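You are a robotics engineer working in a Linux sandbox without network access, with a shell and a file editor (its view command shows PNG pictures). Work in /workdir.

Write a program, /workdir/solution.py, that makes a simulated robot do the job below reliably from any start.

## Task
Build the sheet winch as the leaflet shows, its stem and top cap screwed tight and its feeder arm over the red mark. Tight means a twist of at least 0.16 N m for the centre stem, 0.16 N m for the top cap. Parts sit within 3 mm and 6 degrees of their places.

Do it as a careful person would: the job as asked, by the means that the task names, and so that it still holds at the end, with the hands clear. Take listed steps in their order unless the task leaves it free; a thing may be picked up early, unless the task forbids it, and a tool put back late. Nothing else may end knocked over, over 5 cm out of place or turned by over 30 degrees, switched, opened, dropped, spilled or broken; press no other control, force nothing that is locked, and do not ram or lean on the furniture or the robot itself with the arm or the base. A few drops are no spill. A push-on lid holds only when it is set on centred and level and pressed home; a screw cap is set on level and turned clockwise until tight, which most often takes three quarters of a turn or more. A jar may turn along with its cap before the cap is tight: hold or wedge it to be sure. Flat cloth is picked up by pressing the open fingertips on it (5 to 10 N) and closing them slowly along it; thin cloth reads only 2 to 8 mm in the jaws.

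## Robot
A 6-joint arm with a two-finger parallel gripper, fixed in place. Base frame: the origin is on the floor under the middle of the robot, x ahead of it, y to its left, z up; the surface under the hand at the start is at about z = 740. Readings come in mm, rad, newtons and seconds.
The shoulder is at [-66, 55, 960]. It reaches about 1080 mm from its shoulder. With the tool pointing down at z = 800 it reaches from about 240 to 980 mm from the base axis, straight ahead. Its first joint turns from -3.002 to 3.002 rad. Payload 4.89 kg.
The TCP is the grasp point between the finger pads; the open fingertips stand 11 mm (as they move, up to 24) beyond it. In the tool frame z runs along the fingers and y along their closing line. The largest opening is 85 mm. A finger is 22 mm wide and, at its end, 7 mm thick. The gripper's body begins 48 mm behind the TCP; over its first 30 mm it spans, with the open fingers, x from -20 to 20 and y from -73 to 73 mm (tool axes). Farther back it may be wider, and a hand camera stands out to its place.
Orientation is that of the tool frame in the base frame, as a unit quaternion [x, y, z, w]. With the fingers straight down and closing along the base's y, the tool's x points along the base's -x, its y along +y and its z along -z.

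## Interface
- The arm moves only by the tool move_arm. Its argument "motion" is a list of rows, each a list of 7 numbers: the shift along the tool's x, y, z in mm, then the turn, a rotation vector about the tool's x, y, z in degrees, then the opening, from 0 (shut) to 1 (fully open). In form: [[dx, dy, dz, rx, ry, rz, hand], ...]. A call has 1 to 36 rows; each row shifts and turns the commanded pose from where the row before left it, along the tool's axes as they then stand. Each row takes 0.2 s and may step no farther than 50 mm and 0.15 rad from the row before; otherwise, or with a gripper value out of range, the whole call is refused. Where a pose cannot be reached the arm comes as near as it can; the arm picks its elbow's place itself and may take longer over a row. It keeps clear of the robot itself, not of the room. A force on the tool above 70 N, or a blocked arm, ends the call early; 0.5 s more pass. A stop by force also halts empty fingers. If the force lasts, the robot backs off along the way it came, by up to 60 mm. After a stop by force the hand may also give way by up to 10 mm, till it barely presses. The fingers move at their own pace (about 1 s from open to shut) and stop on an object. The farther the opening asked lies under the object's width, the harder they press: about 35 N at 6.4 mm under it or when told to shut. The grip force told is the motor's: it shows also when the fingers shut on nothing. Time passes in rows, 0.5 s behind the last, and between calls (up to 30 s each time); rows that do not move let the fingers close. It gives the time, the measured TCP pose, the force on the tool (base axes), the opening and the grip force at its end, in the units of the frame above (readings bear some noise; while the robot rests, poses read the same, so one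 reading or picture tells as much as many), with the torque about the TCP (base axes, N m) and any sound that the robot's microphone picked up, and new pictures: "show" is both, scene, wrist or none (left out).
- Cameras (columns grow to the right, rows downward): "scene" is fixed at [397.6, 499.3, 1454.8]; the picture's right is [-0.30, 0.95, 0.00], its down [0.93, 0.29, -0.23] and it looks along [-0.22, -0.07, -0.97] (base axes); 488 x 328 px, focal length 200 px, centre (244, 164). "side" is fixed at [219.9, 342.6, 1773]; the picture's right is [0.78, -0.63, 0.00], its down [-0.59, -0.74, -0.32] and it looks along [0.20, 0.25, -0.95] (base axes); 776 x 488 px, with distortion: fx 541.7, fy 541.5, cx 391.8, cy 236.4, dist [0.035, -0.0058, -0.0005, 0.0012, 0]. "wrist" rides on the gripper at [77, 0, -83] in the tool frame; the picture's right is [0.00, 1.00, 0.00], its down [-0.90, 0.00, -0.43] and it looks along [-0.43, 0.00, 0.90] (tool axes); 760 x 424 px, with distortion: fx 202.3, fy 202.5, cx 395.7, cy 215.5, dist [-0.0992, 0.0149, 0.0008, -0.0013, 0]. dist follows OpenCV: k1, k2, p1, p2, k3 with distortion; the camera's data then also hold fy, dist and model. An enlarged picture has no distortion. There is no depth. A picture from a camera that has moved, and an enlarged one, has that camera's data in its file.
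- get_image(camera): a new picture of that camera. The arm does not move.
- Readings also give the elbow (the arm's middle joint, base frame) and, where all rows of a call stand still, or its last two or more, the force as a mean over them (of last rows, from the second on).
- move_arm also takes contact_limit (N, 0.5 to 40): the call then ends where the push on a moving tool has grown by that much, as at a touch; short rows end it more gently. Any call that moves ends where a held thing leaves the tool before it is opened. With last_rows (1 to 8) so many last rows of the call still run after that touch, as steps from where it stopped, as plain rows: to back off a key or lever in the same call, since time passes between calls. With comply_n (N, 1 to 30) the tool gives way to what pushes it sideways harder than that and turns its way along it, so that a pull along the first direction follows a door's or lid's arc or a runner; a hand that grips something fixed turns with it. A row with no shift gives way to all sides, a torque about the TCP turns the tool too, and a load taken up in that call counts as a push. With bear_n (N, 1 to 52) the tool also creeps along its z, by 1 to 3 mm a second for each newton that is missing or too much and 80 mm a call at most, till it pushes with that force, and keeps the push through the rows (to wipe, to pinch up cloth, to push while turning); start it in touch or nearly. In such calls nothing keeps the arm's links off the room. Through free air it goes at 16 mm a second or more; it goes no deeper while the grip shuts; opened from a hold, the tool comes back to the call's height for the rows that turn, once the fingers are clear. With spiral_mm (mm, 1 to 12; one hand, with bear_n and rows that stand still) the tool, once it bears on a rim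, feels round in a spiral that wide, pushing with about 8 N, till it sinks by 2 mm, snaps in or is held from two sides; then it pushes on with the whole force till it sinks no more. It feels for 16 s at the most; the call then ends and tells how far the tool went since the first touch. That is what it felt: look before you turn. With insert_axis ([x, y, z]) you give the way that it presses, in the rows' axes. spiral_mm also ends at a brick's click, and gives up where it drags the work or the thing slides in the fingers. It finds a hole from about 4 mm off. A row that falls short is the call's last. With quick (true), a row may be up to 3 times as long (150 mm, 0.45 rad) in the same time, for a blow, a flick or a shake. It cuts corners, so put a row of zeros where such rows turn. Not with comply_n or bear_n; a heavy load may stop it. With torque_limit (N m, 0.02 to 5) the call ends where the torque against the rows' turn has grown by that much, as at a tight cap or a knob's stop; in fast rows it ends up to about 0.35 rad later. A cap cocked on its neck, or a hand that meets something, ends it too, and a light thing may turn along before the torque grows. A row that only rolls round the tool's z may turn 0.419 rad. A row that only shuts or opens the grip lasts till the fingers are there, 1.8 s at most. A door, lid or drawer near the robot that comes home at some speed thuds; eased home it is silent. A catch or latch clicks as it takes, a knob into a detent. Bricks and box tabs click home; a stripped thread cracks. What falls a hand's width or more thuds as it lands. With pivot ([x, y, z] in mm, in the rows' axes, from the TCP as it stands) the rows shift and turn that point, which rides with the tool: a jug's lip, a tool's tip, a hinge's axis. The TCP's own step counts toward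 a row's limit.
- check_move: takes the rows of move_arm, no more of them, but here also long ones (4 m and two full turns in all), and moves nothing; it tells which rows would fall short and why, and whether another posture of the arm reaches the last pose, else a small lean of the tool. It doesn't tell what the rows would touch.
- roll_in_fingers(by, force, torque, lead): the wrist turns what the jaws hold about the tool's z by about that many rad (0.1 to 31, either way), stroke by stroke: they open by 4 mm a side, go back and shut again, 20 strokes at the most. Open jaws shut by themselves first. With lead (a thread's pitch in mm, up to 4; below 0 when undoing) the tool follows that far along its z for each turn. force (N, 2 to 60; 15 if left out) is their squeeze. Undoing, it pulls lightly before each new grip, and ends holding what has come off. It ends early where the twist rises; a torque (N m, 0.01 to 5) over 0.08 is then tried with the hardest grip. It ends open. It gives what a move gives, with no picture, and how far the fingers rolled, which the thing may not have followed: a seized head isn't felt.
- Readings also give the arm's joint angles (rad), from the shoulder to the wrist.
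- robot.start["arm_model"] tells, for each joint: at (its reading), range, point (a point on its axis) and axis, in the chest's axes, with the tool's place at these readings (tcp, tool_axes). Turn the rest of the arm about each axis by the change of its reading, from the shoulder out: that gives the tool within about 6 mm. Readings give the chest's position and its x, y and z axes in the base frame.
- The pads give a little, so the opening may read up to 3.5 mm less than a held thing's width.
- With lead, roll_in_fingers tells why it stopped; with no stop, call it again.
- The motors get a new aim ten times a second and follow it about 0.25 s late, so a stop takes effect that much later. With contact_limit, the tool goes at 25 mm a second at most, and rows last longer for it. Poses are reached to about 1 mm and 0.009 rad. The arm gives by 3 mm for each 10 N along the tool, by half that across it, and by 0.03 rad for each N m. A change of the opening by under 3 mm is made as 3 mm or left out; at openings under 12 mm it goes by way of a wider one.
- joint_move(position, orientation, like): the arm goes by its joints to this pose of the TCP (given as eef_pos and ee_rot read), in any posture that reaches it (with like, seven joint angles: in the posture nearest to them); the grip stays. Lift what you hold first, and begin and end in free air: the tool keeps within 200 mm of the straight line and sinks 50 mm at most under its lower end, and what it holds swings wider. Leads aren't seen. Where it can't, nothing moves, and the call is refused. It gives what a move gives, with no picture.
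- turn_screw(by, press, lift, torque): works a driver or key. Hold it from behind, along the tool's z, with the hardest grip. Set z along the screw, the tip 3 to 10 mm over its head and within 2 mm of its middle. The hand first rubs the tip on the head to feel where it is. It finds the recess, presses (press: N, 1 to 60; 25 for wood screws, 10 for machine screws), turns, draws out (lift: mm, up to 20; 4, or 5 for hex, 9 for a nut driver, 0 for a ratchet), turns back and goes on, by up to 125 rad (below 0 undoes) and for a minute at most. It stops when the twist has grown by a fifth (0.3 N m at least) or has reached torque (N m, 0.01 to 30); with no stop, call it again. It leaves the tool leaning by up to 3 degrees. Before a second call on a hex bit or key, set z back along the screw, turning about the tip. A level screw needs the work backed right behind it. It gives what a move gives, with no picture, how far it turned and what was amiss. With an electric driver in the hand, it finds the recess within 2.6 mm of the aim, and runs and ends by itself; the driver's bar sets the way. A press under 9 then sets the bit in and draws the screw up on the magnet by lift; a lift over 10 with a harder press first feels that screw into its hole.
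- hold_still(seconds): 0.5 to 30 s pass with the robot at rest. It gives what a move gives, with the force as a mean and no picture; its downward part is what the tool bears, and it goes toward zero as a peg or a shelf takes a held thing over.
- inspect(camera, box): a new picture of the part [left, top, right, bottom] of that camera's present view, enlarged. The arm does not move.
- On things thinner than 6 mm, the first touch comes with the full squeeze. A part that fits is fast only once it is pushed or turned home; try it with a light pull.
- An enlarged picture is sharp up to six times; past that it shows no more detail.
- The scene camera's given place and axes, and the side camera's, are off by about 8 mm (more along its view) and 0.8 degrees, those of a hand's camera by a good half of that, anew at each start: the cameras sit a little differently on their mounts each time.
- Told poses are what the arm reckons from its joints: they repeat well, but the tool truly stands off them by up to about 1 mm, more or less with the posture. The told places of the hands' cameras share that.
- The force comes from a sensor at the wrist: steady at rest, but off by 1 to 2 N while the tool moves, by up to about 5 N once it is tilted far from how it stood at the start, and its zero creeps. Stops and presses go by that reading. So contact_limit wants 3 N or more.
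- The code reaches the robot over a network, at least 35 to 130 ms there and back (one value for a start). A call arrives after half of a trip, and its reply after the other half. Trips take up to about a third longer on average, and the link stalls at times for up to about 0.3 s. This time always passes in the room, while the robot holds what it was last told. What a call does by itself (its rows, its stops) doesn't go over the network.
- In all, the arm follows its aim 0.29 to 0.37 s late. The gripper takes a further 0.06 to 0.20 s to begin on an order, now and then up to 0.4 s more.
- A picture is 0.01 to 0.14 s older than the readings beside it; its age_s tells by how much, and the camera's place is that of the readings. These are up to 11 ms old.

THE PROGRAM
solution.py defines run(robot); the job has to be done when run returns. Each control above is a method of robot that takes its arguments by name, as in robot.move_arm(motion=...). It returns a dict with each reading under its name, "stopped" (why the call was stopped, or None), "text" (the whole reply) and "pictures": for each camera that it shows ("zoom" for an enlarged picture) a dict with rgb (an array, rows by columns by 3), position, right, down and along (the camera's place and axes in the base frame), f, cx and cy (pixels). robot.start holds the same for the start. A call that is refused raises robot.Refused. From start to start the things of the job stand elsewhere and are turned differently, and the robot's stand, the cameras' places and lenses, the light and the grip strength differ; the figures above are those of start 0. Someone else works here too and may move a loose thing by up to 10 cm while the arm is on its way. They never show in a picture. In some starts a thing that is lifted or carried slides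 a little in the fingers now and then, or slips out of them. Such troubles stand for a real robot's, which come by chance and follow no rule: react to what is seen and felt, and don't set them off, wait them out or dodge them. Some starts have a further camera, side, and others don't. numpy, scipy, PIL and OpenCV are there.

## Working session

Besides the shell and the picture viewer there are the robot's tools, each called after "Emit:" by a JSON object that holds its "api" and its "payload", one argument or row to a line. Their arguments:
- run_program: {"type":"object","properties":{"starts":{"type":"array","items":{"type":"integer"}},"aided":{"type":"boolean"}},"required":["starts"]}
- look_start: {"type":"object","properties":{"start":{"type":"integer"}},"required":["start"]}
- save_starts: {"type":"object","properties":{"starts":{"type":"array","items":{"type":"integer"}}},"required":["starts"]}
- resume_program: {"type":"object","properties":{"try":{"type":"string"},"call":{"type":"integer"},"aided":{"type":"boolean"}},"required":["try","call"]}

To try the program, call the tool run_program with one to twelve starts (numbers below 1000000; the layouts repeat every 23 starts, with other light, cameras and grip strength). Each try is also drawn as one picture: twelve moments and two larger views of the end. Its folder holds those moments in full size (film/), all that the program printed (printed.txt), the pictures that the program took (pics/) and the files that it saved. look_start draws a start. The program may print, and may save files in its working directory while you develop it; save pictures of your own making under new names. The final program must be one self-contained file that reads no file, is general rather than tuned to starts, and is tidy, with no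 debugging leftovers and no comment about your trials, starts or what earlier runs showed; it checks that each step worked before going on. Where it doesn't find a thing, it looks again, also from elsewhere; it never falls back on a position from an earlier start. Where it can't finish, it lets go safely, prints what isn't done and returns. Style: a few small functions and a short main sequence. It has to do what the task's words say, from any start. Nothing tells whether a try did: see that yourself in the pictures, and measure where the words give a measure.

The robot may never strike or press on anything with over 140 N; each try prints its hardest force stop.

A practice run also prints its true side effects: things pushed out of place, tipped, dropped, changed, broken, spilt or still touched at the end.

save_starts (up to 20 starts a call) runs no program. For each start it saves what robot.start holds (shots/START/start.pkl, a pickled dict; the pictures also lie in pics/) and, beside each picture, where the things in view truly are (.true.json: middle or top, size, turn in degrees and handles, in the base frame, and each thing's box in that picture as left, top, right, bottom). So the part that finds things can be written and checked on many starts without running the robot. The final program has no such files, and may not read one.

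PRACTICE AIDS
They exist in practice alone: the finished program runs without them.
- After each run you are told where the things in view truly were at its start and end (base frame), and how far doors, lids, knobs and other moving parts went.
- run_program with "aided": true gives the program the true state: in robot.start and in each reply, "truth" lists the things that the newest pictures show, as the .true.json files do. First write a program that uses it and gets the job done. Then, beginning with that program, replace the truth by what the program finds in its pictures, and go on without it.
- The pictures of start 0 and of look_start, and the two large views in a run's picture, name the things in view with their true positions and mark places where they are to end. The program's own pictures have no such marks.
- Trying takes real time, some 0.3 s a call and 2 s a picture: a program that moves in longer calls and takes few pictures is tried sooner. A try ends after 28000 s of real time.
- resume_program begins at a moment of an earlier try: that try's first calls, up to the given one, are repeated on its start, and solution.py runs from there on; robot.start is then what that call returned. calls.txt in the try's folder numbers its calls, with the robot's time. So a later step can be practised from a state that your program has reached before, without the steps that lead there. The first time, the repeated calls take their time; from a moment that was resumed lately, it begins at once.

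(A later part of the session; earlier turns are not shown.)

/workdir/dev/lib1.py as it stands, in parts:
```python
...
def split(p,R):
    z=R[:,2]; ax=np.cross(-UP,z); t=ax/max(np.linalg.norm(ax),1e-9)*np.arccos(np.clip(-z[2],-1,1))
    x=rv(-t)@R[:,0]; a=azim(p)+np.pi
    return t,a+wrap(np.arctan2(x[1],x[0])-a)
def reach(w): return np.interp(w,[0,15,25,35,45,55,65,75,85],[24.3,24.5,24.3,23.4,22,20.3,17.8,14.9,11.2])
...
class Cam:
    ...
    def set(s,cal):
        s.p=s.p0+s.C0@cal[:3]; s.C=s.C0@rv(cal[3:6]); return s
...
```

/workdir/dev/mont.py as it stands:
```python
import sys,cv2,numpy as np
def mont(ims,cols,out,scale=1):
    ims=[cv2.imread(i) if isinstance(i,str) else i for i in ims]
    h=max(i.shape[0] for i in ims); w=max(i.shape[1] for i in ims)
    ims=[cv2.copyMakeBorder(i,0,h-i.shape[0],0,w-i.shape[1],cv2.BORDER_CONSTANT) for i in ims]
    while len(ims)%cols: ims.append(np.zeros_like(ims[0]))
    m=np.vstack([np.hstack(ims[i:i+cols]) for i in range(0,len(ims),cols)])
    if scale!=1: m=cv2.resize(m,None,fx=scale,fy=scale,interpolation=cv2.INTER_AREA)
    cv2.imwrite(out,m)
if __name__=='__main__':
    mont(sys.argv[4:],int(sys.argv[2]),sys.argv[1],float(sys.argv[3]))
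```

View /tmp/m1.png

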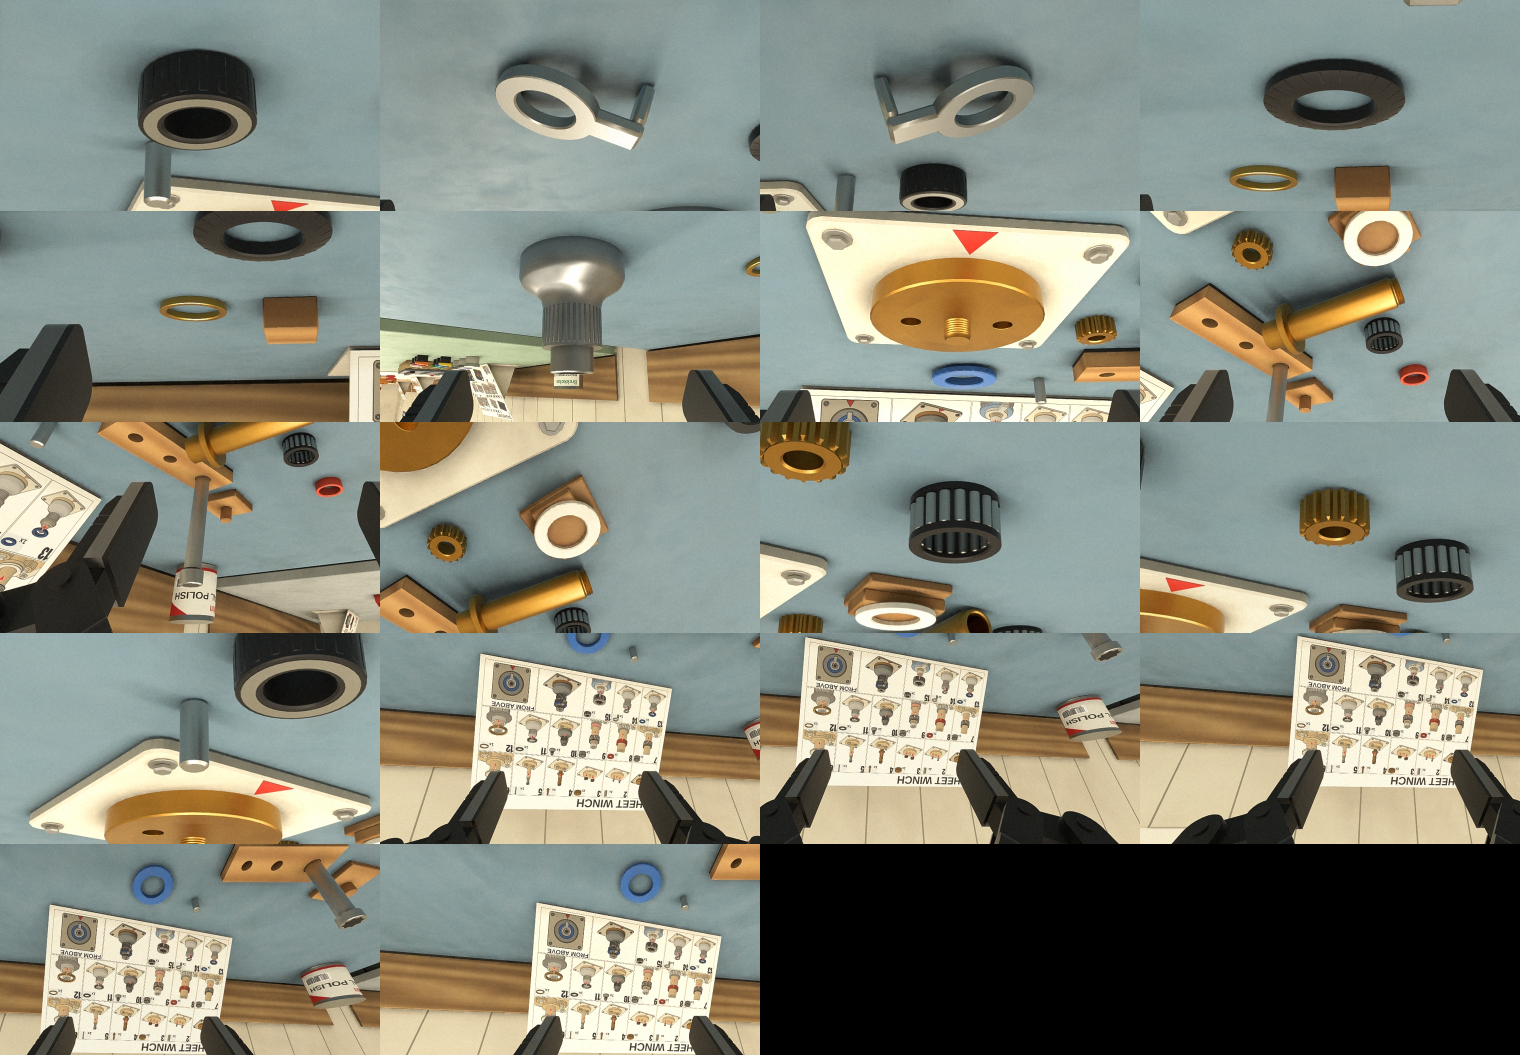

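View /tmp/m2.png

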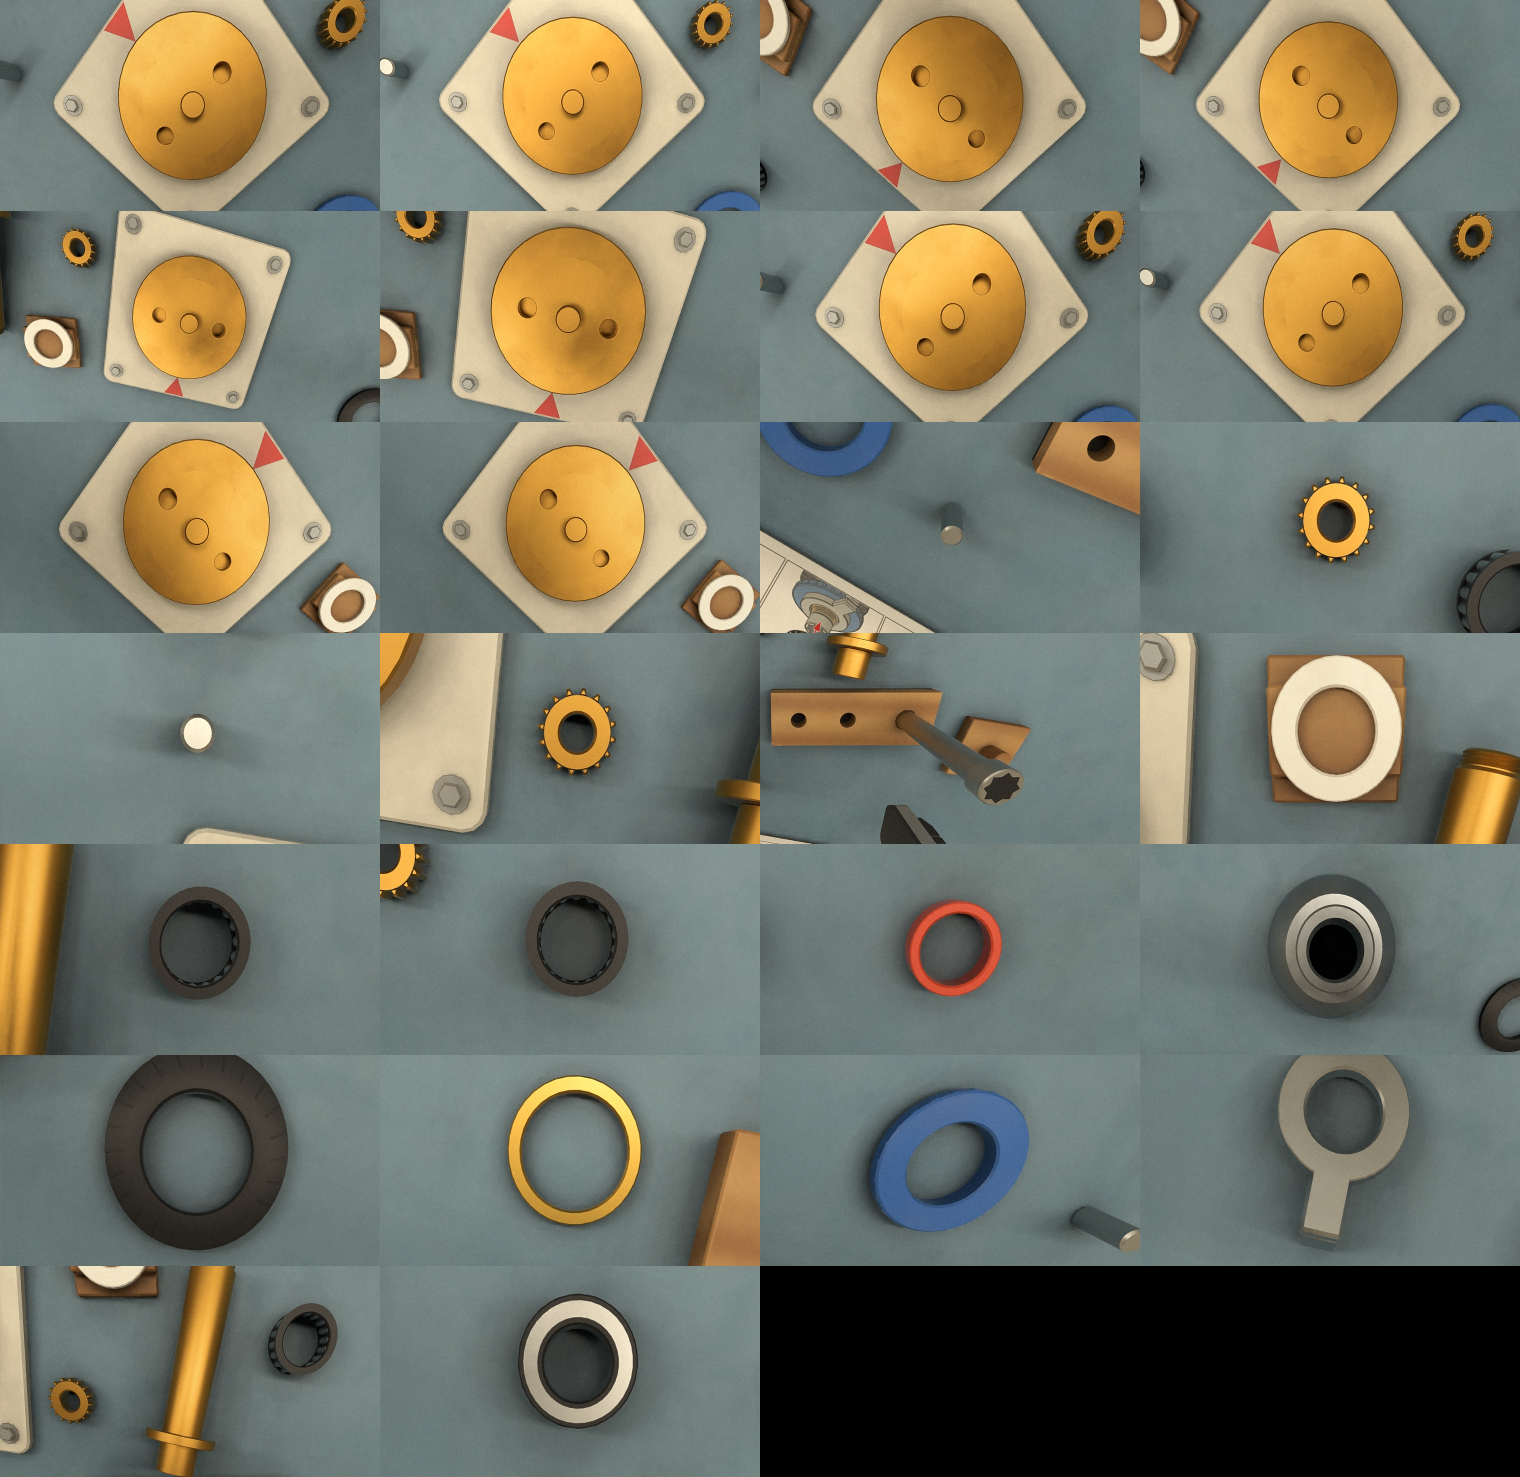

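```bash
cd /workdir; python3 dev/mont.py /tmp/m1.png 3 0.66 shots/{0,1,2,3,4,5,6,7,8,9,10,11}/pics/000_wrist.png; python3 - <<'E'
import pickle,json,numpy as np,glob
np.set_printoptions(suppress=True,precision=2,linewidth=200)
for n in range(12):
    s=pickle.load(open(f'shots/{n}/start.pkl','rb'))
    if n==0: print(s.keys()); print(s['arm_model']); print({k:v for k,v in s['pictures']['wrist'].items() if k!='rgb'}); print(s['text'])
    print(n,s['eef_pos'],s['ee_rot'],s.get('joint angles',s.get('joint_angles')),list(s['pictures']), s.get('chest position',s.get('chest_position')))
E
```

```text
dict_keys(['stopped', 'text', 'time', 'eef_pos', 'ee_rot', 'ft_force', 'wrist_torque', 'gripper_width', 'grip_force', 'joint angles', 'elbow', 'chest position', 'chest axes', 'pictures', 'arm_model'])
{'at': [1.15838, -0.1138, 0.0, 1.81985, 1.70746, 1.57115, 1.15855], 'range': [[-2.96706, 2.96706], [-1.65806, 1.95477], [0.0, 0.0], [0.03491, 2.86234], [-1.15192, 4.76475], [-2.96706, 2.96706], [-3.05433, 3.05433]], 'point': [[60.0, 0.0, 0.0], [-66.4, 55.3, 0.0], [-66.4, 55.3, 0.0], [34.2, -41.4, 422.3], [189.9, 314.4, 369.4], [73.6, 365.4, 369.4], [113.7, 457.1, 269.5]], 'axis': [[0.0, 0.0, 1.0], [-0.9162, 0.4008, 0.0], [0.0, 0.0, 0.0], [-0.9162, 0.4008, 0.0], [0.9162, -0.4008, 0.0], [-0.4008, -0.9162, -0.0014], [0.0009, 0.0012, -1.0]], 'slides': [False, False, False, False, False, False, False], 'tcp': [113.9, 457.3, 127.5], 'tool_axes': [[-1.0, 0.0002, -0.0009], [0.0002, 1.0, 0.0012], [0.0009, 0.0012, -1.0]]}
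{'position': array([  37. ,  457.9, 1171. ]), 'right': array([0., 1., 0.]), 'down': array([ 0.9 , -0.  ,  0.43]), 'along': array([ 0.43,  0.  , -0.9 ]), 'f': 202.3, 'cx': 395.7, 'cy': 215.5, 'fy': 202.5, 'dist': array([-0.1 ,  0.01,  0.  , -0.  ,  0.  ]), 'model': 'radial', 'age_s': 0.088}
time: 0.0
eef_pos: [114.0, 457.4, 1087.7]
ee_rot: [0.0, 1.0, 0.001, 0.0]
ft_force: [0.0, 0.0, 0.0]
wrist_torque: [0.0, 0.0, 0.0]
gripper_width: 85.2
grip_force: 0.1
joint angles: [1.159, -0.113, 0.0, 1.82, 1.707, 1.571, 1.159]
elbow: [34.0, -41.1, 1382.0]
chest position: [0.1, 0.1, 960.1]
chest axes: [[1.0, 0.0, 0.0], [0.0, 1.0, 0.0], [0.0, 0.0, 1.0]]
0 [114.0, 457.4, 1087.7] [0.0, 1.0, 0.001, 0.0] [1.159, -0.113, 0.0, 1.82, 1.707, 1.571, 1.159] ['scene', 'wrist', 'side'] [0.1, 0.1, 960.1]
1 [237.8, 550.1, 1075.2] [0.0, 1.0, 0.0, 0.0] [1.025, 0.178, 0.0, 1.548, 1.728, 1.571, 1.025] ['scene', 'wrist', 'side'] [-0.2, -0.2, 960.0]
2 [366.6, 442.8, 1088.8] [0.0, 1.0, 0.0, 0.0] [0.714, 0.079, 0.0, 1.628, 1.707, 1.571, 0.714] ['scene', 'wrist', 'side'] [0.2, 0.2, 960.1]
3 [440.8, 296.2, 1093.3] [0.0, 1.0, 0.001, 0.0] [0.379, -0.061, 0.0, 1.756, 1.696, 1.569, 0.379] ['scene', 'wrist', 'side'] [0.1, 0.0, 959.8]
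4 [410.6, 329.5, 1044.7] [0.0, 1.0, 0.001, -0.001] [0.471, -0.04, 0.0, 1.864, 1.822, 1.569, 0.471] ['scene', 'wrist', 'side'] [-0.0, 0.1, 959.8]
5 [355.4, 489.5, 1057.8] [0.0, 1.0, 0.0, 0.0] [0.791, 0.171, 0.0, 1.604, 1.773, 1.571, 0.792] ['scene', 'wrist', 'side'] [-0.0, 0.0, 960.1]
6 [425.2, 459.3, 989.1] [0.0, 1.0, 0.0, 0.0] [0.668, 0.25, 0.0, 1.688, 1.937, 1.571, 0.668] ['scene', 'wrist', 'side'] [-0.2, -0.2, 959.9]
7 [339.4, 294.3, 1083.2] [0.0, 1.0, 0.0, -0.001] [0.475, -0.251, 0.0, 1.941, 1.688, 1.571, 0.473] ['scene', 'wrist', 'side'] [-0.2, 0.1, 960.0]
8 [295.0, 371.0, 1046.5] [-0.001, 1.0, 0.0, 0.0] [0.696, -0.148, 0.0, 1.955, 1.806, 1.571, 0.695] ['scene', 'wrist', 'side'] [0.1, 0.0, 960.0]
9 [488.5, -68.6, 1014.7] [0.0, 1.0, 0.0, 0.0] [-0.473, -0.14, 0.0, 2.033, 1.894, 1.571, -0.473] ['scene', 'wrist', 'side'] [0.0, -0.0, 960.1]
10 [581.6, 95.0, 1073.1] [0.0, 1.0, 0.0, 0.0] [-0.075, 0.065, 0.0, 1.682, 1.747, 1.571, -0.077] ['scene', 'wrist', 'side'] [-0.1, 0.1, 960.0]
11 [568.1, 221.9, 1022.5] [-0.001, 1.0, 0.0, 0.0] [0.168, 0.15, 0.0, 1.719, 1.869, 1.571, 0.166] ['scene', 'wrist', 'side'] [0.0, -0.1, 960.0]
```

View /tmp/m1.png

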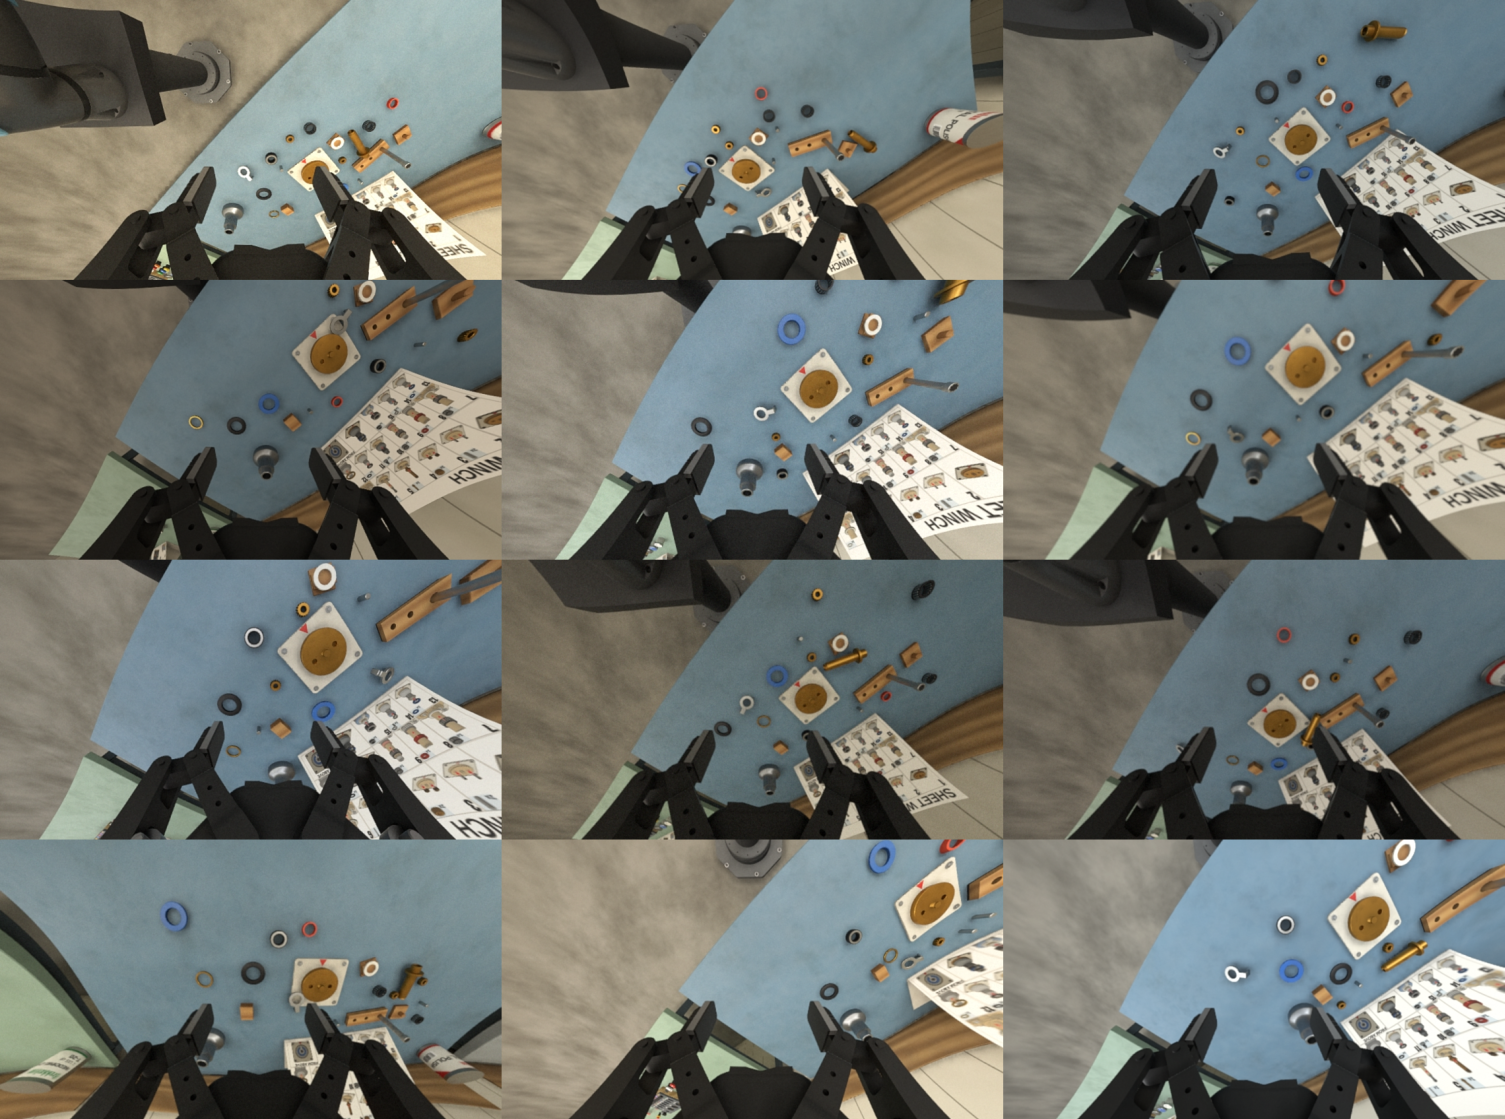

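```bash
cd /workdir; cat runs/003_start0/pics/002_zoom.json; echo; cat runs/003_start0/pics/000_wrist.json; echo; python3 - <<'E'
import pickle,json,numpy as np,glob
np.set_printoptions(suppress=True,precision=0,linewidth=220)
for n in range(12):
    T={}
    for f in glob.glob(f'shots/{n}/pics/*.true.json'):
        for t in json.load(open(f))['things']: T[(t['name'],tuple(t['centre']))]=t
    print(n,len(T),[ (t['name'],t['centre'],t.get('yaw'),t.get('size')) for t in T.values() if t['name'] in('winch leaflet','pin stand','washer rest','arm rest','stem rest') or 'base' in t['name']])
    print('   far:',[(t['name'],int(np.hypot(t['centre'][0]-60,t['centre'][1]))) for t in T.values() if np.hypot(t['centre'][0]-60,t['centre'][1])>870])
print(set(k[0] for k in T))
E
```

```text
{"position": [379.1, 672.0, 987.8], "right": [0.0015, 1.0, -0.0014], "down": [0.9039, -0.0008, 0.4278], "along": [0.4278, -0.0019, -0.9039], "f": 528.1, "cx": 375.3, "cy": 485.5, "age_s": 0.078}
{"position": [37.0, 457.9, 1171.0], "right": [0.0016, 1.0, 0.0012], "down": [0.9029, -0.002, 0.4298], "along": [0.4298, 0.0004, -0.9029], "f": 202.3, "cx": 395.7, "cy": 215.5, "fy": 202.5, "dist": [-0.0992, 0.0149, 0.0008, -0.0013, 0], "model": "radial", "age_s": 0.088}
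0 16 []
   far: [('gear pin', 965), ('main shaft', 943), ('bearing spacer', 905), ('upper jaw', 919)]
1 16 []
   far: [('ribbed drum', 956), ('centre stem', 962)]
2 16 []
   far: [('main shaft', 930), ('ribbed drum', 922)]
3 16 []
   far: [('winch gear', 959)]
4 16 []
   far: []
5 16 []
   far: [('winch gear', 994), ('winch gear', 870), ('main shaft', 910), ('centre stem', 954)]
6 16 []
   far: [('ribbed drum', 918), ('centre stem', 904)]
7 16 []
   far: [('roller bearing', 954)]
8 16 []
   far: [('roller bearing', 882)]
9 16 []
   far: [('roller bearing', 897)]
10 16 []
   far: [('gear pin', 884), ('winch gear', 896), ('gear pin', 896), ('ribbed drum', 951)]
11 16 []
   far: [('gear pin', 1021), ('stripper ring', 935)]
{'stripper ring', 'top cap', 'main shaft', 'lower jaw', 'drum washer', 'bearing spacer', 'centre stem', 'gear pin', 'upper jaw', 'winch gear', 'ribbed drum', 'roller bearing', 'feeder arm'}
```

```bash
mkdir -p /workdir/src && cd /workdir && cat > src/a_geom.py <<'E'
"""Builds the sheet winch with the wrist camera and the force sensor.

Lengths are in mm, angles in rad. A pose is a 4 x 4 matrix in the base frame.
A part's frame has its origin in the middle of its underside and z along its axis.
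"""
import cv2
import numpy as np
from scipy.spatial import cKDTree
from scipy.spatial.transform import Rotation

TABLE = 740.0
UP = np.array([0.0, 0.0, 1.0])


class Trouble(Exception):
    """A step did not work."""


# ---------------------------------------------------------------- geometry

def unit(v):
    return v / np.maximum(np.linalg.norm(v, axis=-1, keepdims=True), 1e-9)


def heading(angle):
    return np.stack([np.cos(angle), np.sin(angle), np.zeros_like(angle)], -1)


def pose(shift=(0, 0, 0), turn=(0, 0, 0)):
    matrix = np.eye(4)
    matrix[:3, :3] = Rotation.from_rotvec(turn).as_matrix()
    matrix[:3, 3] = shift
    return matrix


def raised(frame, height):
    return pose(height * UP) @ frame


def carry(frame, points):
    """Points given in a frame, or in a stack of frames, in the frame's parent."""
    return points @ np.swapaxes(frame[..., :3, :3], -1, -2) + frame[..., None, :3, 3]


def step_between(first, second):
    """Shift and rotation vector that lead from one pose to the next, in the first one's axes."""
    step = np.linalg.inv(first) @ second
    return step[:3, 3], Rotation.from_matrix(step[:3, :3]).as_rotvec()


def circle(radius, height, centre=(0, 0)):
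    count = int(np.clip(4 * radius, 32, 72))
    return radius * heading(np.linspace(0, 2 * np.pi, count + 1)) + [*centre, height]


def line(first, last):
    count = int(np.linalg.norm(np.subtract(last, first)) / 2.5) + 2
    return np.linspace(first, last, count)


E
cat > src/b_arm.py <<'E'
# ---------------------------------------------------------------- the arm

FULL_STRETCH = 808.0
ROLL_LIMIT = 2.95


def linkage(tool):
    """For tool poses: the wrist's place, the last link's direction and the arm plane's normal."""
    wrist = tool[..., :3, 3] - 242 * tool[..., :3, 2]
    x, y = wrist[..., 0] - 60, wrist[..., 1]
    side = heading(np.arctan2(y, x) + np.arccos(np.minimum(134 / np.hypot(x, y), 1)))
    return wrist, unit(np.cross(tool[..., :3, 2], side)), side


def stretch(tool):
    wrist, link, side = linkage(tool)
    return np.linalg.norm(wrist - 100 * link - 134 * side - [60, 0, 960], axis=-1)


def roll(tool):
    """The last joint's angle: zero with the camera toward the robot."""
    link = linkage(tool)[1]
    return np.arctan2((link * tool[..., :3, 1]).sum(-1), -(link * tool[..., :3, 0]).sum(-1))


def tool_pose(point, along, angle):
    """The tool pose with this direction and roll, drawn in toward the robot if out of reach."""
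    tool = pose(point)
    tool[:3, 2] = unit(along)
    for _ in range(4):
        _, link, side = linkage(tool)
        tool[:3, 0], tool[:3, 1] = -link, np.cross(link, tool[:3, 2])
        tool[:3, 3] -= max(stretch(tool) - FULL_STRETCH, 0) * np.cross(side, UP)
    return tool @ pose(turn=angle * UP)


def path(first, last, step=45.0):
    """Poses along a straight line, close enough together to be rows of a move."""
    ends = [np.r_[tool[:3, 3], tool[:3, 2], roll(tool)] for tool in (first, last)]
    count = 1
    while True:
        tools = [tool_pose(v[:3], v[3:6], v[6]) for v in np.linspace(*ends, count + 1)[1:-1]] + [last]
        steps = np.linalg.norm([step_between(a, b) for a, b in zip([first] + tools, tools)], axis=2)
        excess = (steps / [step, 0.14]).max()
        if excess <= 1:
            return tools
        if count > 300:
            raise Trouble("the arm has no way to its next pose")
        count = int(np.ceil(count * excess))


def tip_depth(opening):
    """How far the fingertips stand beyond the TCP."""
    return np.interp(opening, [25, 35, 45, 55, 65, 75, 85], [24.4, 23.4, 22, 20.3, 17.8, 14.9, 11.2])


class Arm:
    """The robot, with its commanded pose (aim) and its measured pose (tool)."""

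    def __init__(self, robot):
        self.robot = robot
        self.read(robot.start)
        self.aim, self.opening = self.tool, min(self.width, 85.0)
        self.mount = np.zeros(6)
        self.lens = View(robot.start["pictures"]["wrist"], self.mount, self.tool)

    def read(self, reply):
        self.tool = pose(reply["eef_pos"], Rotation.from_quat(reply["ee_rot"]).as_rotvec())
        self.width, self.force = reply["gripper_width"], np.array(reply["ft_force"])
        return reply["stopped"]

    def follow(self, tools, **options):
        """Runs through the poses and comes to rest. Tells whether something stopped the arm."""
        tools = list(tools) + [tools[-1]] * (not options)
        steps = [step_between(a, b) for a, b in zip([self.aim] + tools, tools)]
        rows = [[*shift.tolist(), *np.degrees(turn).tolist(), self.opening / 85] for shift, turn in steps]
        for first in range(0, len(rows), 36):
            stopped = self.read(self.robot.move_arm(motion=rows[first:first + 36], **options))
            self.aim = tools[:first + 36][-1]
            if stopped or np.linalg.norm((self.aim - self.tool)[:3, 3]) > 15:
                self.aim = self.tool
                return True
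        return False

    def go(self, *goals, step=45.0):
        tools = [tool for a, b in zip((self.aim,) + goals, goals) for tool in path(a, b, step)]
        if self.follow(tools):
            raise Trouble("the arm was stopped on its way")

    def feel(self, goal, force=5.0, step=5.0):
        """Moves gently toward the goal. Tells whether it touched something."""
        return self.follow(path(self.aim, goal, step), contact_limit=force)

    def settle(self, goal):
        """Goes to the goal and takes out what the measured pose is off by."""
        self.go(goal)
        for _ in range(3):
            shift, turn = step_between(self.tool, goal)
            if np.hypot(*(goal - self.tool)[:2, 3]) < 0.5 and np.linalg.norm(turn) < 0.012:
                break
            self.go(self.aim @ pose(0.7 * shift, turn * (np.linalg.norm(turn) >= 0.012)))
            self.aim = goal

    def grip(self, opening):
        self.opening = float(np.clip(opening, 0, 85))
        self.read(self.robot.move_arm(motion=[[0, 0, 0, 0, 0, 0, self.opening / 85]]))

    def look(self, point, span):
        """An enlarged wrist picture that shows about span mm all round the point."""
        local = carry(self.lens.tool @ np.linalg.inv(self.tool), np.array([point]))
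        size = np.array(self.lens.rgb.shape[1::-1])
        zoom = np.clip(size[1] * np.linalg.norm(local - self.lens.eye) / (2 * span * self.lens.focal), 1, 6)
        half = size / zoom / 2
        middle = np.clip(self.lens.project(local)[0], half, size - half)
        box = [int(v) for v in (*(middle - half), *(middle + half))]
        return View(self.robot.inspect(camera="wrist", box=box)["pictures"]["zoom"], self.mount, self.tool)


E
cat > src/c_view.py <<'E'
# ---------------------------------------------------------------- pictures

def edge_field(rgb, blur):
    """Per pixel: the edge direction as a doubled angle (two numbers), and the squared contrast."""
    smooth = cv2.GaussianBlur(rgb, (0, 0), blur)
    gx, gy = (cv2.Sobel(smooth, cv2.CV_32F, *order, scale=1 / 8) for order in ((1, 0), (0, 1)))
    xx, xy, yy = (cv2.transform(a * b, np.ones((1, 3))) for a, b in ((gx, gx), (gx, gy), (gy, gy)))
    return np.dstack([xx - yy, 2 * xy, xx + yy])


def doubled(vectors):
    x, y = np.moveaxis(unit(vectors), -1, 0)
    return np.stack([x * x - y * y, 2 * x * y], -1)


def sample(image, pixels):
    return cv2.remap(image, pixels.astype(np.float32), None, cv2.INTER_LINEAR, borderMode=cv2.BORDER_REPLICATE)


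class View:
    """A wrist picture, with the camera's told pose and a correction (mount) to it."""

    def __init__(self, picture, mount, tool):
        axes = np.array([picture["right"], picture["down"], picture["along"]]).T
        self.told = pose(picture["position"], Rotation.from_matrix(axes).as_rotvec())
        self.eye, self.mount, self.tool = self.told[:3, 3], mount, tool
        self.focal, self.centre = picture["f"], np.array([picture["cx"], picture["cy"]])
        self.bend = picture.get("dist", (0, 0))[:2]
        self.rgb = np.asarray(picture["rgb"], np.float32)
        self.edges = edge_field(self.rgb, 1.0)
        self.grain = max(np.sqrt(np.median(self.edges[..., 2])), 0.3)

    def project(self, points, change=np.zeros(6)):
        camera = self.told @ pose(*np.split(self.mount + change, 2))
        local = (points - camera[:3, 3]) @ camera[:3, :3]
        flat = np.clip(local[..., :2] / np.maximum(local[..., 2:], 1), -4, 4)
        squared = (flat ** 2).sum(-1, keepdims=True)
        return self.centre + self.focal * flat * (1 + self.bend[0] * squared + self.bend[1] * squared ** 2)

    def shows(self, points):
        pixels = self.project(points)
        return ((pixels > 2) & (pixels < np.subtract(self.rgb.shape[1::-1], 3))).all(-1)

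    def colours(self, points):
        return sample(self.rgb, self.project(points))


def grid(centre, half, cell):
    """Points of a level square, rows along y and columns along x."""
    marks = np.arange(-half, half + cell / 2, cell)
    return np.dstack([*np.meshgrid(marks, marks), np.zeros((len(marks),) * 2)]) + centre


class Shape:
    """A turned part: its section as (radius, height) corners, and further edges as polylines."""

    def __init__(self, section, lines=()):
        self.section = np.array(section, float)
        self.radius, self.height = self.section.max(0)
        self.floor = self.section[:, 1].min()
        self.lines = [circle(*corner) for corner in self.section if corner[0]] + list(lines)
        self.solid = np.zeros((700, 400), np.uint8)
        cv2.fillPoly(self.solid, [np.int32(np.round(4 * (self.section - [0, self.floor - 1])))], 1)
        self.solid = cv2.erode(self.solid, np.ones((3, 3)))

    def edges(self, frame, eye):
        """The short edge pieces that an eye sees: their starts and ends, in the part's frame."""
        eye = carry(np.linalg.inv(frame), eye[None])[0]
        lines = list(self.lines)
        for (r0, z0), (r1, z1) in zip(self.section, np.roll(self.section, -1, 0)):
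            if r0 == r1 and z1 - z0 > 3 and np.hypot(*eye[:2]) > 2 * r0 > 0:
                for sign in (1, -1):
                    foot = r0 * heading(np.arctan2(eye[1], eye[0]) + sign * np.arccos(r0 / np.hypot(*eye[:2])))
                    lines.append(line(foot + z0 * UP, foot + z1 * UP))
        pieces = np.concatenate([np.stack([points[:-1], points[1:]], 1) for points in lines])
        middles = pieces.mean(1)
        rays = middles[:, None] + unit(eye - middles)[:, None] * np.geomspace(1, 120, 30)[:, None]
        rows = np.clip(4 * (rays[..., 2] - self.floor + 1), 0, 699).round().astype(int)
        columns = np.clip(4 * np.hypot(rays[..., 0], rays[..., 1]), 0, 399).round().astype(int)
        return pieces[~self.solid[rows, columns].any(1)]


def edge_offsets(view, ends, window):
    """For edge pieces in pixels: their normals, and how far along these the picture has an edge."""
    normals = unit(ends[:, 1] - ends[:, 0])[:, ::-1] * [1, -1]
    marks = np.linspace(-2, 2, 41) * window
    field = sample(view.edges, ends.mean(1)[:, None] + marks[:, None] * normals[:, None])
    contrast = np.sqrt(np.maximum((field[..., :2] * doubled(normals)[:, None]).sum(-1), 0))
    inner = contrast[:, 1:-1]
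    peaks = (inner >= contrast[:, :-2]) & (inner > contrast[:, 2:]) & (inner > 3 * view.grain)
    merit = peaks * np.sqrt(inner) * np.exp(-0.5 * (marks[1:-1] / window) ** 2)
    return normals, np.where(merit.max(1) > 0, marks[1:-1][merit.argmax(1)], 1e3)


def refine(shape, frame, views, doubt, windows=(2.0, 1.0, 1.0, 0.5, 0.5), axes=np.eye(3)):
    """Fits a shape's edges to pictures. Gives its pose, the share of edges found, and a mount change.

    doubt says how far the pose may be off: along and about the given axes and, where twelve
    numbers are given, the same for the camera's mount. What has no doubt stays as it is.
    """
    doubt = np.r_[doubt, np.zeros(12 - len(doubt))]
    basis = np.diag(doubt)[doubt > 0]
    middle = carry(frame, np.array([shape.height / 2 * UP]))[0]

    def moved(change):
        return pose(middle + axes @ change[:3], axes @ change[3:6]) @ pose(-middle) @ frame

    state, share = np.zeros(len(basis)), 0.0
    for window in windows:
        slopes, gaps, found = [np.eye(len(basis))], [-state], []
        changes = (state + 0.01 * np.eye(len(basis) + 1, len(basis), -1)) @ basis
        frames = [moved(change) for change in changes]
        for view in views:
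            pieces = shape.edges(frames[0], view.eye)
            pieces = pieces[view.shows(carry(frames[0], pieces[:, 0]))]
            if len(pieces) < 12:
                continue
            ends = np.array([view.project(carry(f, pieces), c[6:]) for f, c in zip(frames, changes)])
            scale = view.focal / np.linalg.norm(view.eye - middle)
            width = max(window * scale, 1.2)
            normals, offsets = edge_offsets(view, ends[0], width)
            weights = (offsets < 1e3) / np.sqrt(1 + (2 * offsets / width) ** 2) / width
            slopes.append((((ends[1:] - ends[0]).mean(2) * normals).sum(-1) * weights).T / 0.01)
            gaps.append(offsets * weights)
            found.append(np.mean(abs(offsets) < max(0.3 * scale, 1.0)))
        state = state + np.linalg.lstsq(np.concatenate(slopes), np.concatenate(gaps), rcond=None)[0]
        share = np.mean(found) if found else 0.0
    return moved(state @ basis), share, (state @ basis)[6:]


def match(view, outlines, centre, half, cell, count):
    """Where level outlines (edge pieces) fit a picture best: rows of (fit, outline's index, place)."""
    points = grid(centre, half, cell)
    field = edge_field(view.colours(points), 1.0)
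    field = field[..., :2] / (field[..., 2:] + (3 * view.grain) ** 2) * view.shows(points)[..., None]
    fits = []
    for pieces in outlines:
        cells = np.round(pieces.mean(1)[:, :2] / cell).astype(int)
        size = abs(cells).max()
        kernel = np.zeros((2 * size + 1, 2 * size + 1, 2), np.float32)
        np.add.at(kernel, tuple(cells.T[::-1] + size), -doubled((pieces[:, 1] - pieces[:, 0])[:, :2]) / len(cells))
        fits.append(sum(cv2.filter2D(field[..., k], -1, kernel[..., k], borderType=cv2.BORDER_CONSTANT)
                        for k in (0, 1)))
    best, which = np.max(fits, 0), np.argmax(fits, 0)
    peaks = np.argwhere((best == cv2.dilate(best, np.ones((9, 9)))) & (best > 0.25))
    peaks = sorted(map(tuple, peaks), key=lambda peak: -best[peak])[:count]
    return [(best[peak], which[peak], points[peak]) for peak in peaks]


E
cat > dev/off.py <<'E'
import sys, glob, pickle, json, time
for f in sorted(glob.glob('/workdir/src/[a-y]_*.py')): exec(compile(open(f).read(), f, 'exec'))
np.set_printoptions(suppress=True,precision=2,linewidth=220)
from PIL import Image
def overlay(view, items, crop=None, scale=1):
    im=np.clip(view.rgb,0,255).astype(np.uint8).copy()
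    im=cv2.resize(im,None,fx=scale,fy=scale,interpolation=cv2.INTER_CUBIC)
    for shape,frame in items:
        for e in view.project(carry(frame,shape.edges(frame,view.eye)).mean(1)):
            cv2.circle(im,tuple(np.int32(((e+.5)*scale-.5)*16)),10,(0,255,0),-1,cv2.LINE_AA,4)
    if crop is not None:
        c=((view.project(np.array([crop[0]]))[0]+.5)*scale).astype(int); r=int(crop[1]*scale*view.focal/np.linalg.norm(view.eye-crop[0]))
        im=cv2.getRectSubPix(im,(2*r,2*r),tuple(map(float,c))); im=cv2.resize(im,(crop[2],crop[2]),interpolation=cv2.INTER_AREA)
    return im
def sheet(ims,cols,name='/tmp/m1.png'):
    h=max(i.shape[0] for i in ims); w=max(i.shape[1] for i in ims); rows=-(-len(ims)//cols)
    out=np.zeros((rows*h,cols*w,3),np.uint8)
    for k,i in enumerate(ims): out[k//cols*h:k//cols*h+i.shape[0],k%cols*w:k%cols*w+i.shape[1]]=i
    Image.fromarray(out).save(name)
def label(im,t):
    im=np.ascontiguousarray(im); cv2.putText(im,t,(3,14),0,.45,(0,0,0),3); cv2.putText(im,t,(3,14),0,.45,(255,255,0),1); return im
def truths(n):
    T={}
    for f in glob.glob(f'/workdir/shots/{n}/pics/*.true.json'):
        for t in json.load(open(f))['things']: T[(t['name'],tuple(t['centre']))]=t
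    return list(T.values())
E
cat > dev/t5.py <<'E'
exec(open('dev/off.py').read())
ims=[];B={}
for n in range(12):
    s=pickle.load(open(f'shots/{n}/start.pkl','rb')); v=View(s['pictures']['wrist'],np.zeros(6),np.eye(4))
    c=circle(54.8,0); t=time.time()
    m=match(v,[np.stack([c[:-1],c[1:]],1)],np.r_[s['eef_pos'][:2],762],600,2,4)
    P=m[0][2]
    a=np.arange(360)*np.pi/180
    col=v.colours(P-17*UP+heading(a)[:,None]*np.array([62,66,70])[:,None]).mean(1); red=np.log(col[:,0]/col[:,1]); red=np.convolve(np.r_[red,red,red],np.ones(11),'same')[360:720]
    ang=a[red.argmax()]; F=pose(P,(ang+np.pi/2)*UP); B[n]=F
    print(n,[(round(float(x[0]),2),x[2]) for x in m[:2]],'mark',round(np.degrees(ang)),'azim',round(np.degrees(np.arctan2(P[1],P[0]))),'r',round(np.hypot(P[0]-60,P[1])),time.time()-t)
    im=v.colours(carry(F,grid(np.array([0,50,-22]),600,2.4))).astype(np.uint8)[::-1].copy()
    for tt in truths(n):
        q=carry(np.linalg.inv(F),np.array([tt['centre']]))[0]; cv2.circle(im,(int(250+q[0]/2.4),int(250-(q[1]-50)/2.4)),3,(0,255,0),-1)
    ims.append(label(im[80:420],str(n)))
sheet(ims,3)
import collections
D=collections.defaultdict(list)
for n in B:
    for tt in truths(n): D[tt['name']].append(carry(np.linalg.inv(B[n]),np.array([tt['centre']]))[0,:2])
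for k,v in D.items(): print(k,np.min(v,0).round(),np.max(v,0).round())
E
python3 dev/t5.py
```

```text
0 [(0.67, array([362. , 665.4, 762. ])), (0.57, array([588. , 325.4, 762. ]))] mark 226 azim 61 r 731 0.1610863208770752
1 [(0.97, array([471.8, 488.1, 762. ])), (0.42, array([681.8, 712.1, 762. ]))] mark 231 azim 46 r 639 0.12801384925842285
2 [(0.97, array([476.6, 566.8, 762. ])), (0.57, array([846.6, 454.8, 762. ]))] mark 227 azim 50 r 703 0.1365203857421875
3 [(0.95, array([346.8, 492.2, 762. ])), (0.67, array([714.8, 312.2, 762. ]))] mark 221 azim 55 r 570 0.12379837036132812
4 [(0.98, array([408.6, 483.5, 762. ])), (0.61, array([708.6, 279.5, 762. ]))] mark 223 azim 50 r 596 0.1652383804321289
5 [(0.97, array([297.4, 599.5, 762. ])), (0.62, array([611.4, 455.5, 762. ]))] mark 224 azim 64 r 645 0.15025043487548828
6 [(0.98, array([373.2, 601.3, 762. ])), (0.54, array([773.2, 531.3, 762. ]))] mark 223 azim 58 r 678 0.13801240921020508
7 [(0.96, array([443.4, 456.3, 762. ])), (0.48, array([811.4, 324.3, 762. ]))] mark 226 azim 46 r 596 0.14015674591064453
8 [(0.96, array([475., 423., 762.])), (0.52, array([837., 263., 762.]))] mark 229 azim 42 r 593 0.1214437484741211
9 [(0.97, array([582.5,  97.4, 762. ])), (0.46, array([850.5,  67.4, 762. ]))] mark 175 azim 9 r 532 0.11769676208496094
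10 [(0.91, array([443.6, 591. , 762. ])), (0.6, array([879.6, 467. , 762. ]))] mark 220 azim 53 r 705 0.12506318092346191
11 [(0.98, array([482.1, 483.9, 762. ])), (0.63, array([784.1, 349.9, 762. ]))] mark 221 azim 45 r 642 0.12997102737426758
gear pin [-457. -171.] [270. 279.]
winch gear [-397. -223.] [187. 227.]
main shaft [-280.   17.] [-212.  178.]
drum washer [-214. -123.] [-87.  25.]
roller bearing [-489. -214.] [-47. 265.]
bearing spacer [-358. -206.] [ 51. 208.]
ribbed drum [299. -71.] [420. 271.]
lower jaw [ -53. -187.] [389. 100.]
stripper ring [ 144. -144.] [474. 272.]
upper jaw [ -45. -195.] [395. 192.]
feeder arm [-103. -190.] [353. 164.]
centre stem [-460. -136.] [-53. 259.]
top cap [-126. -159.] [411. 196.]
```

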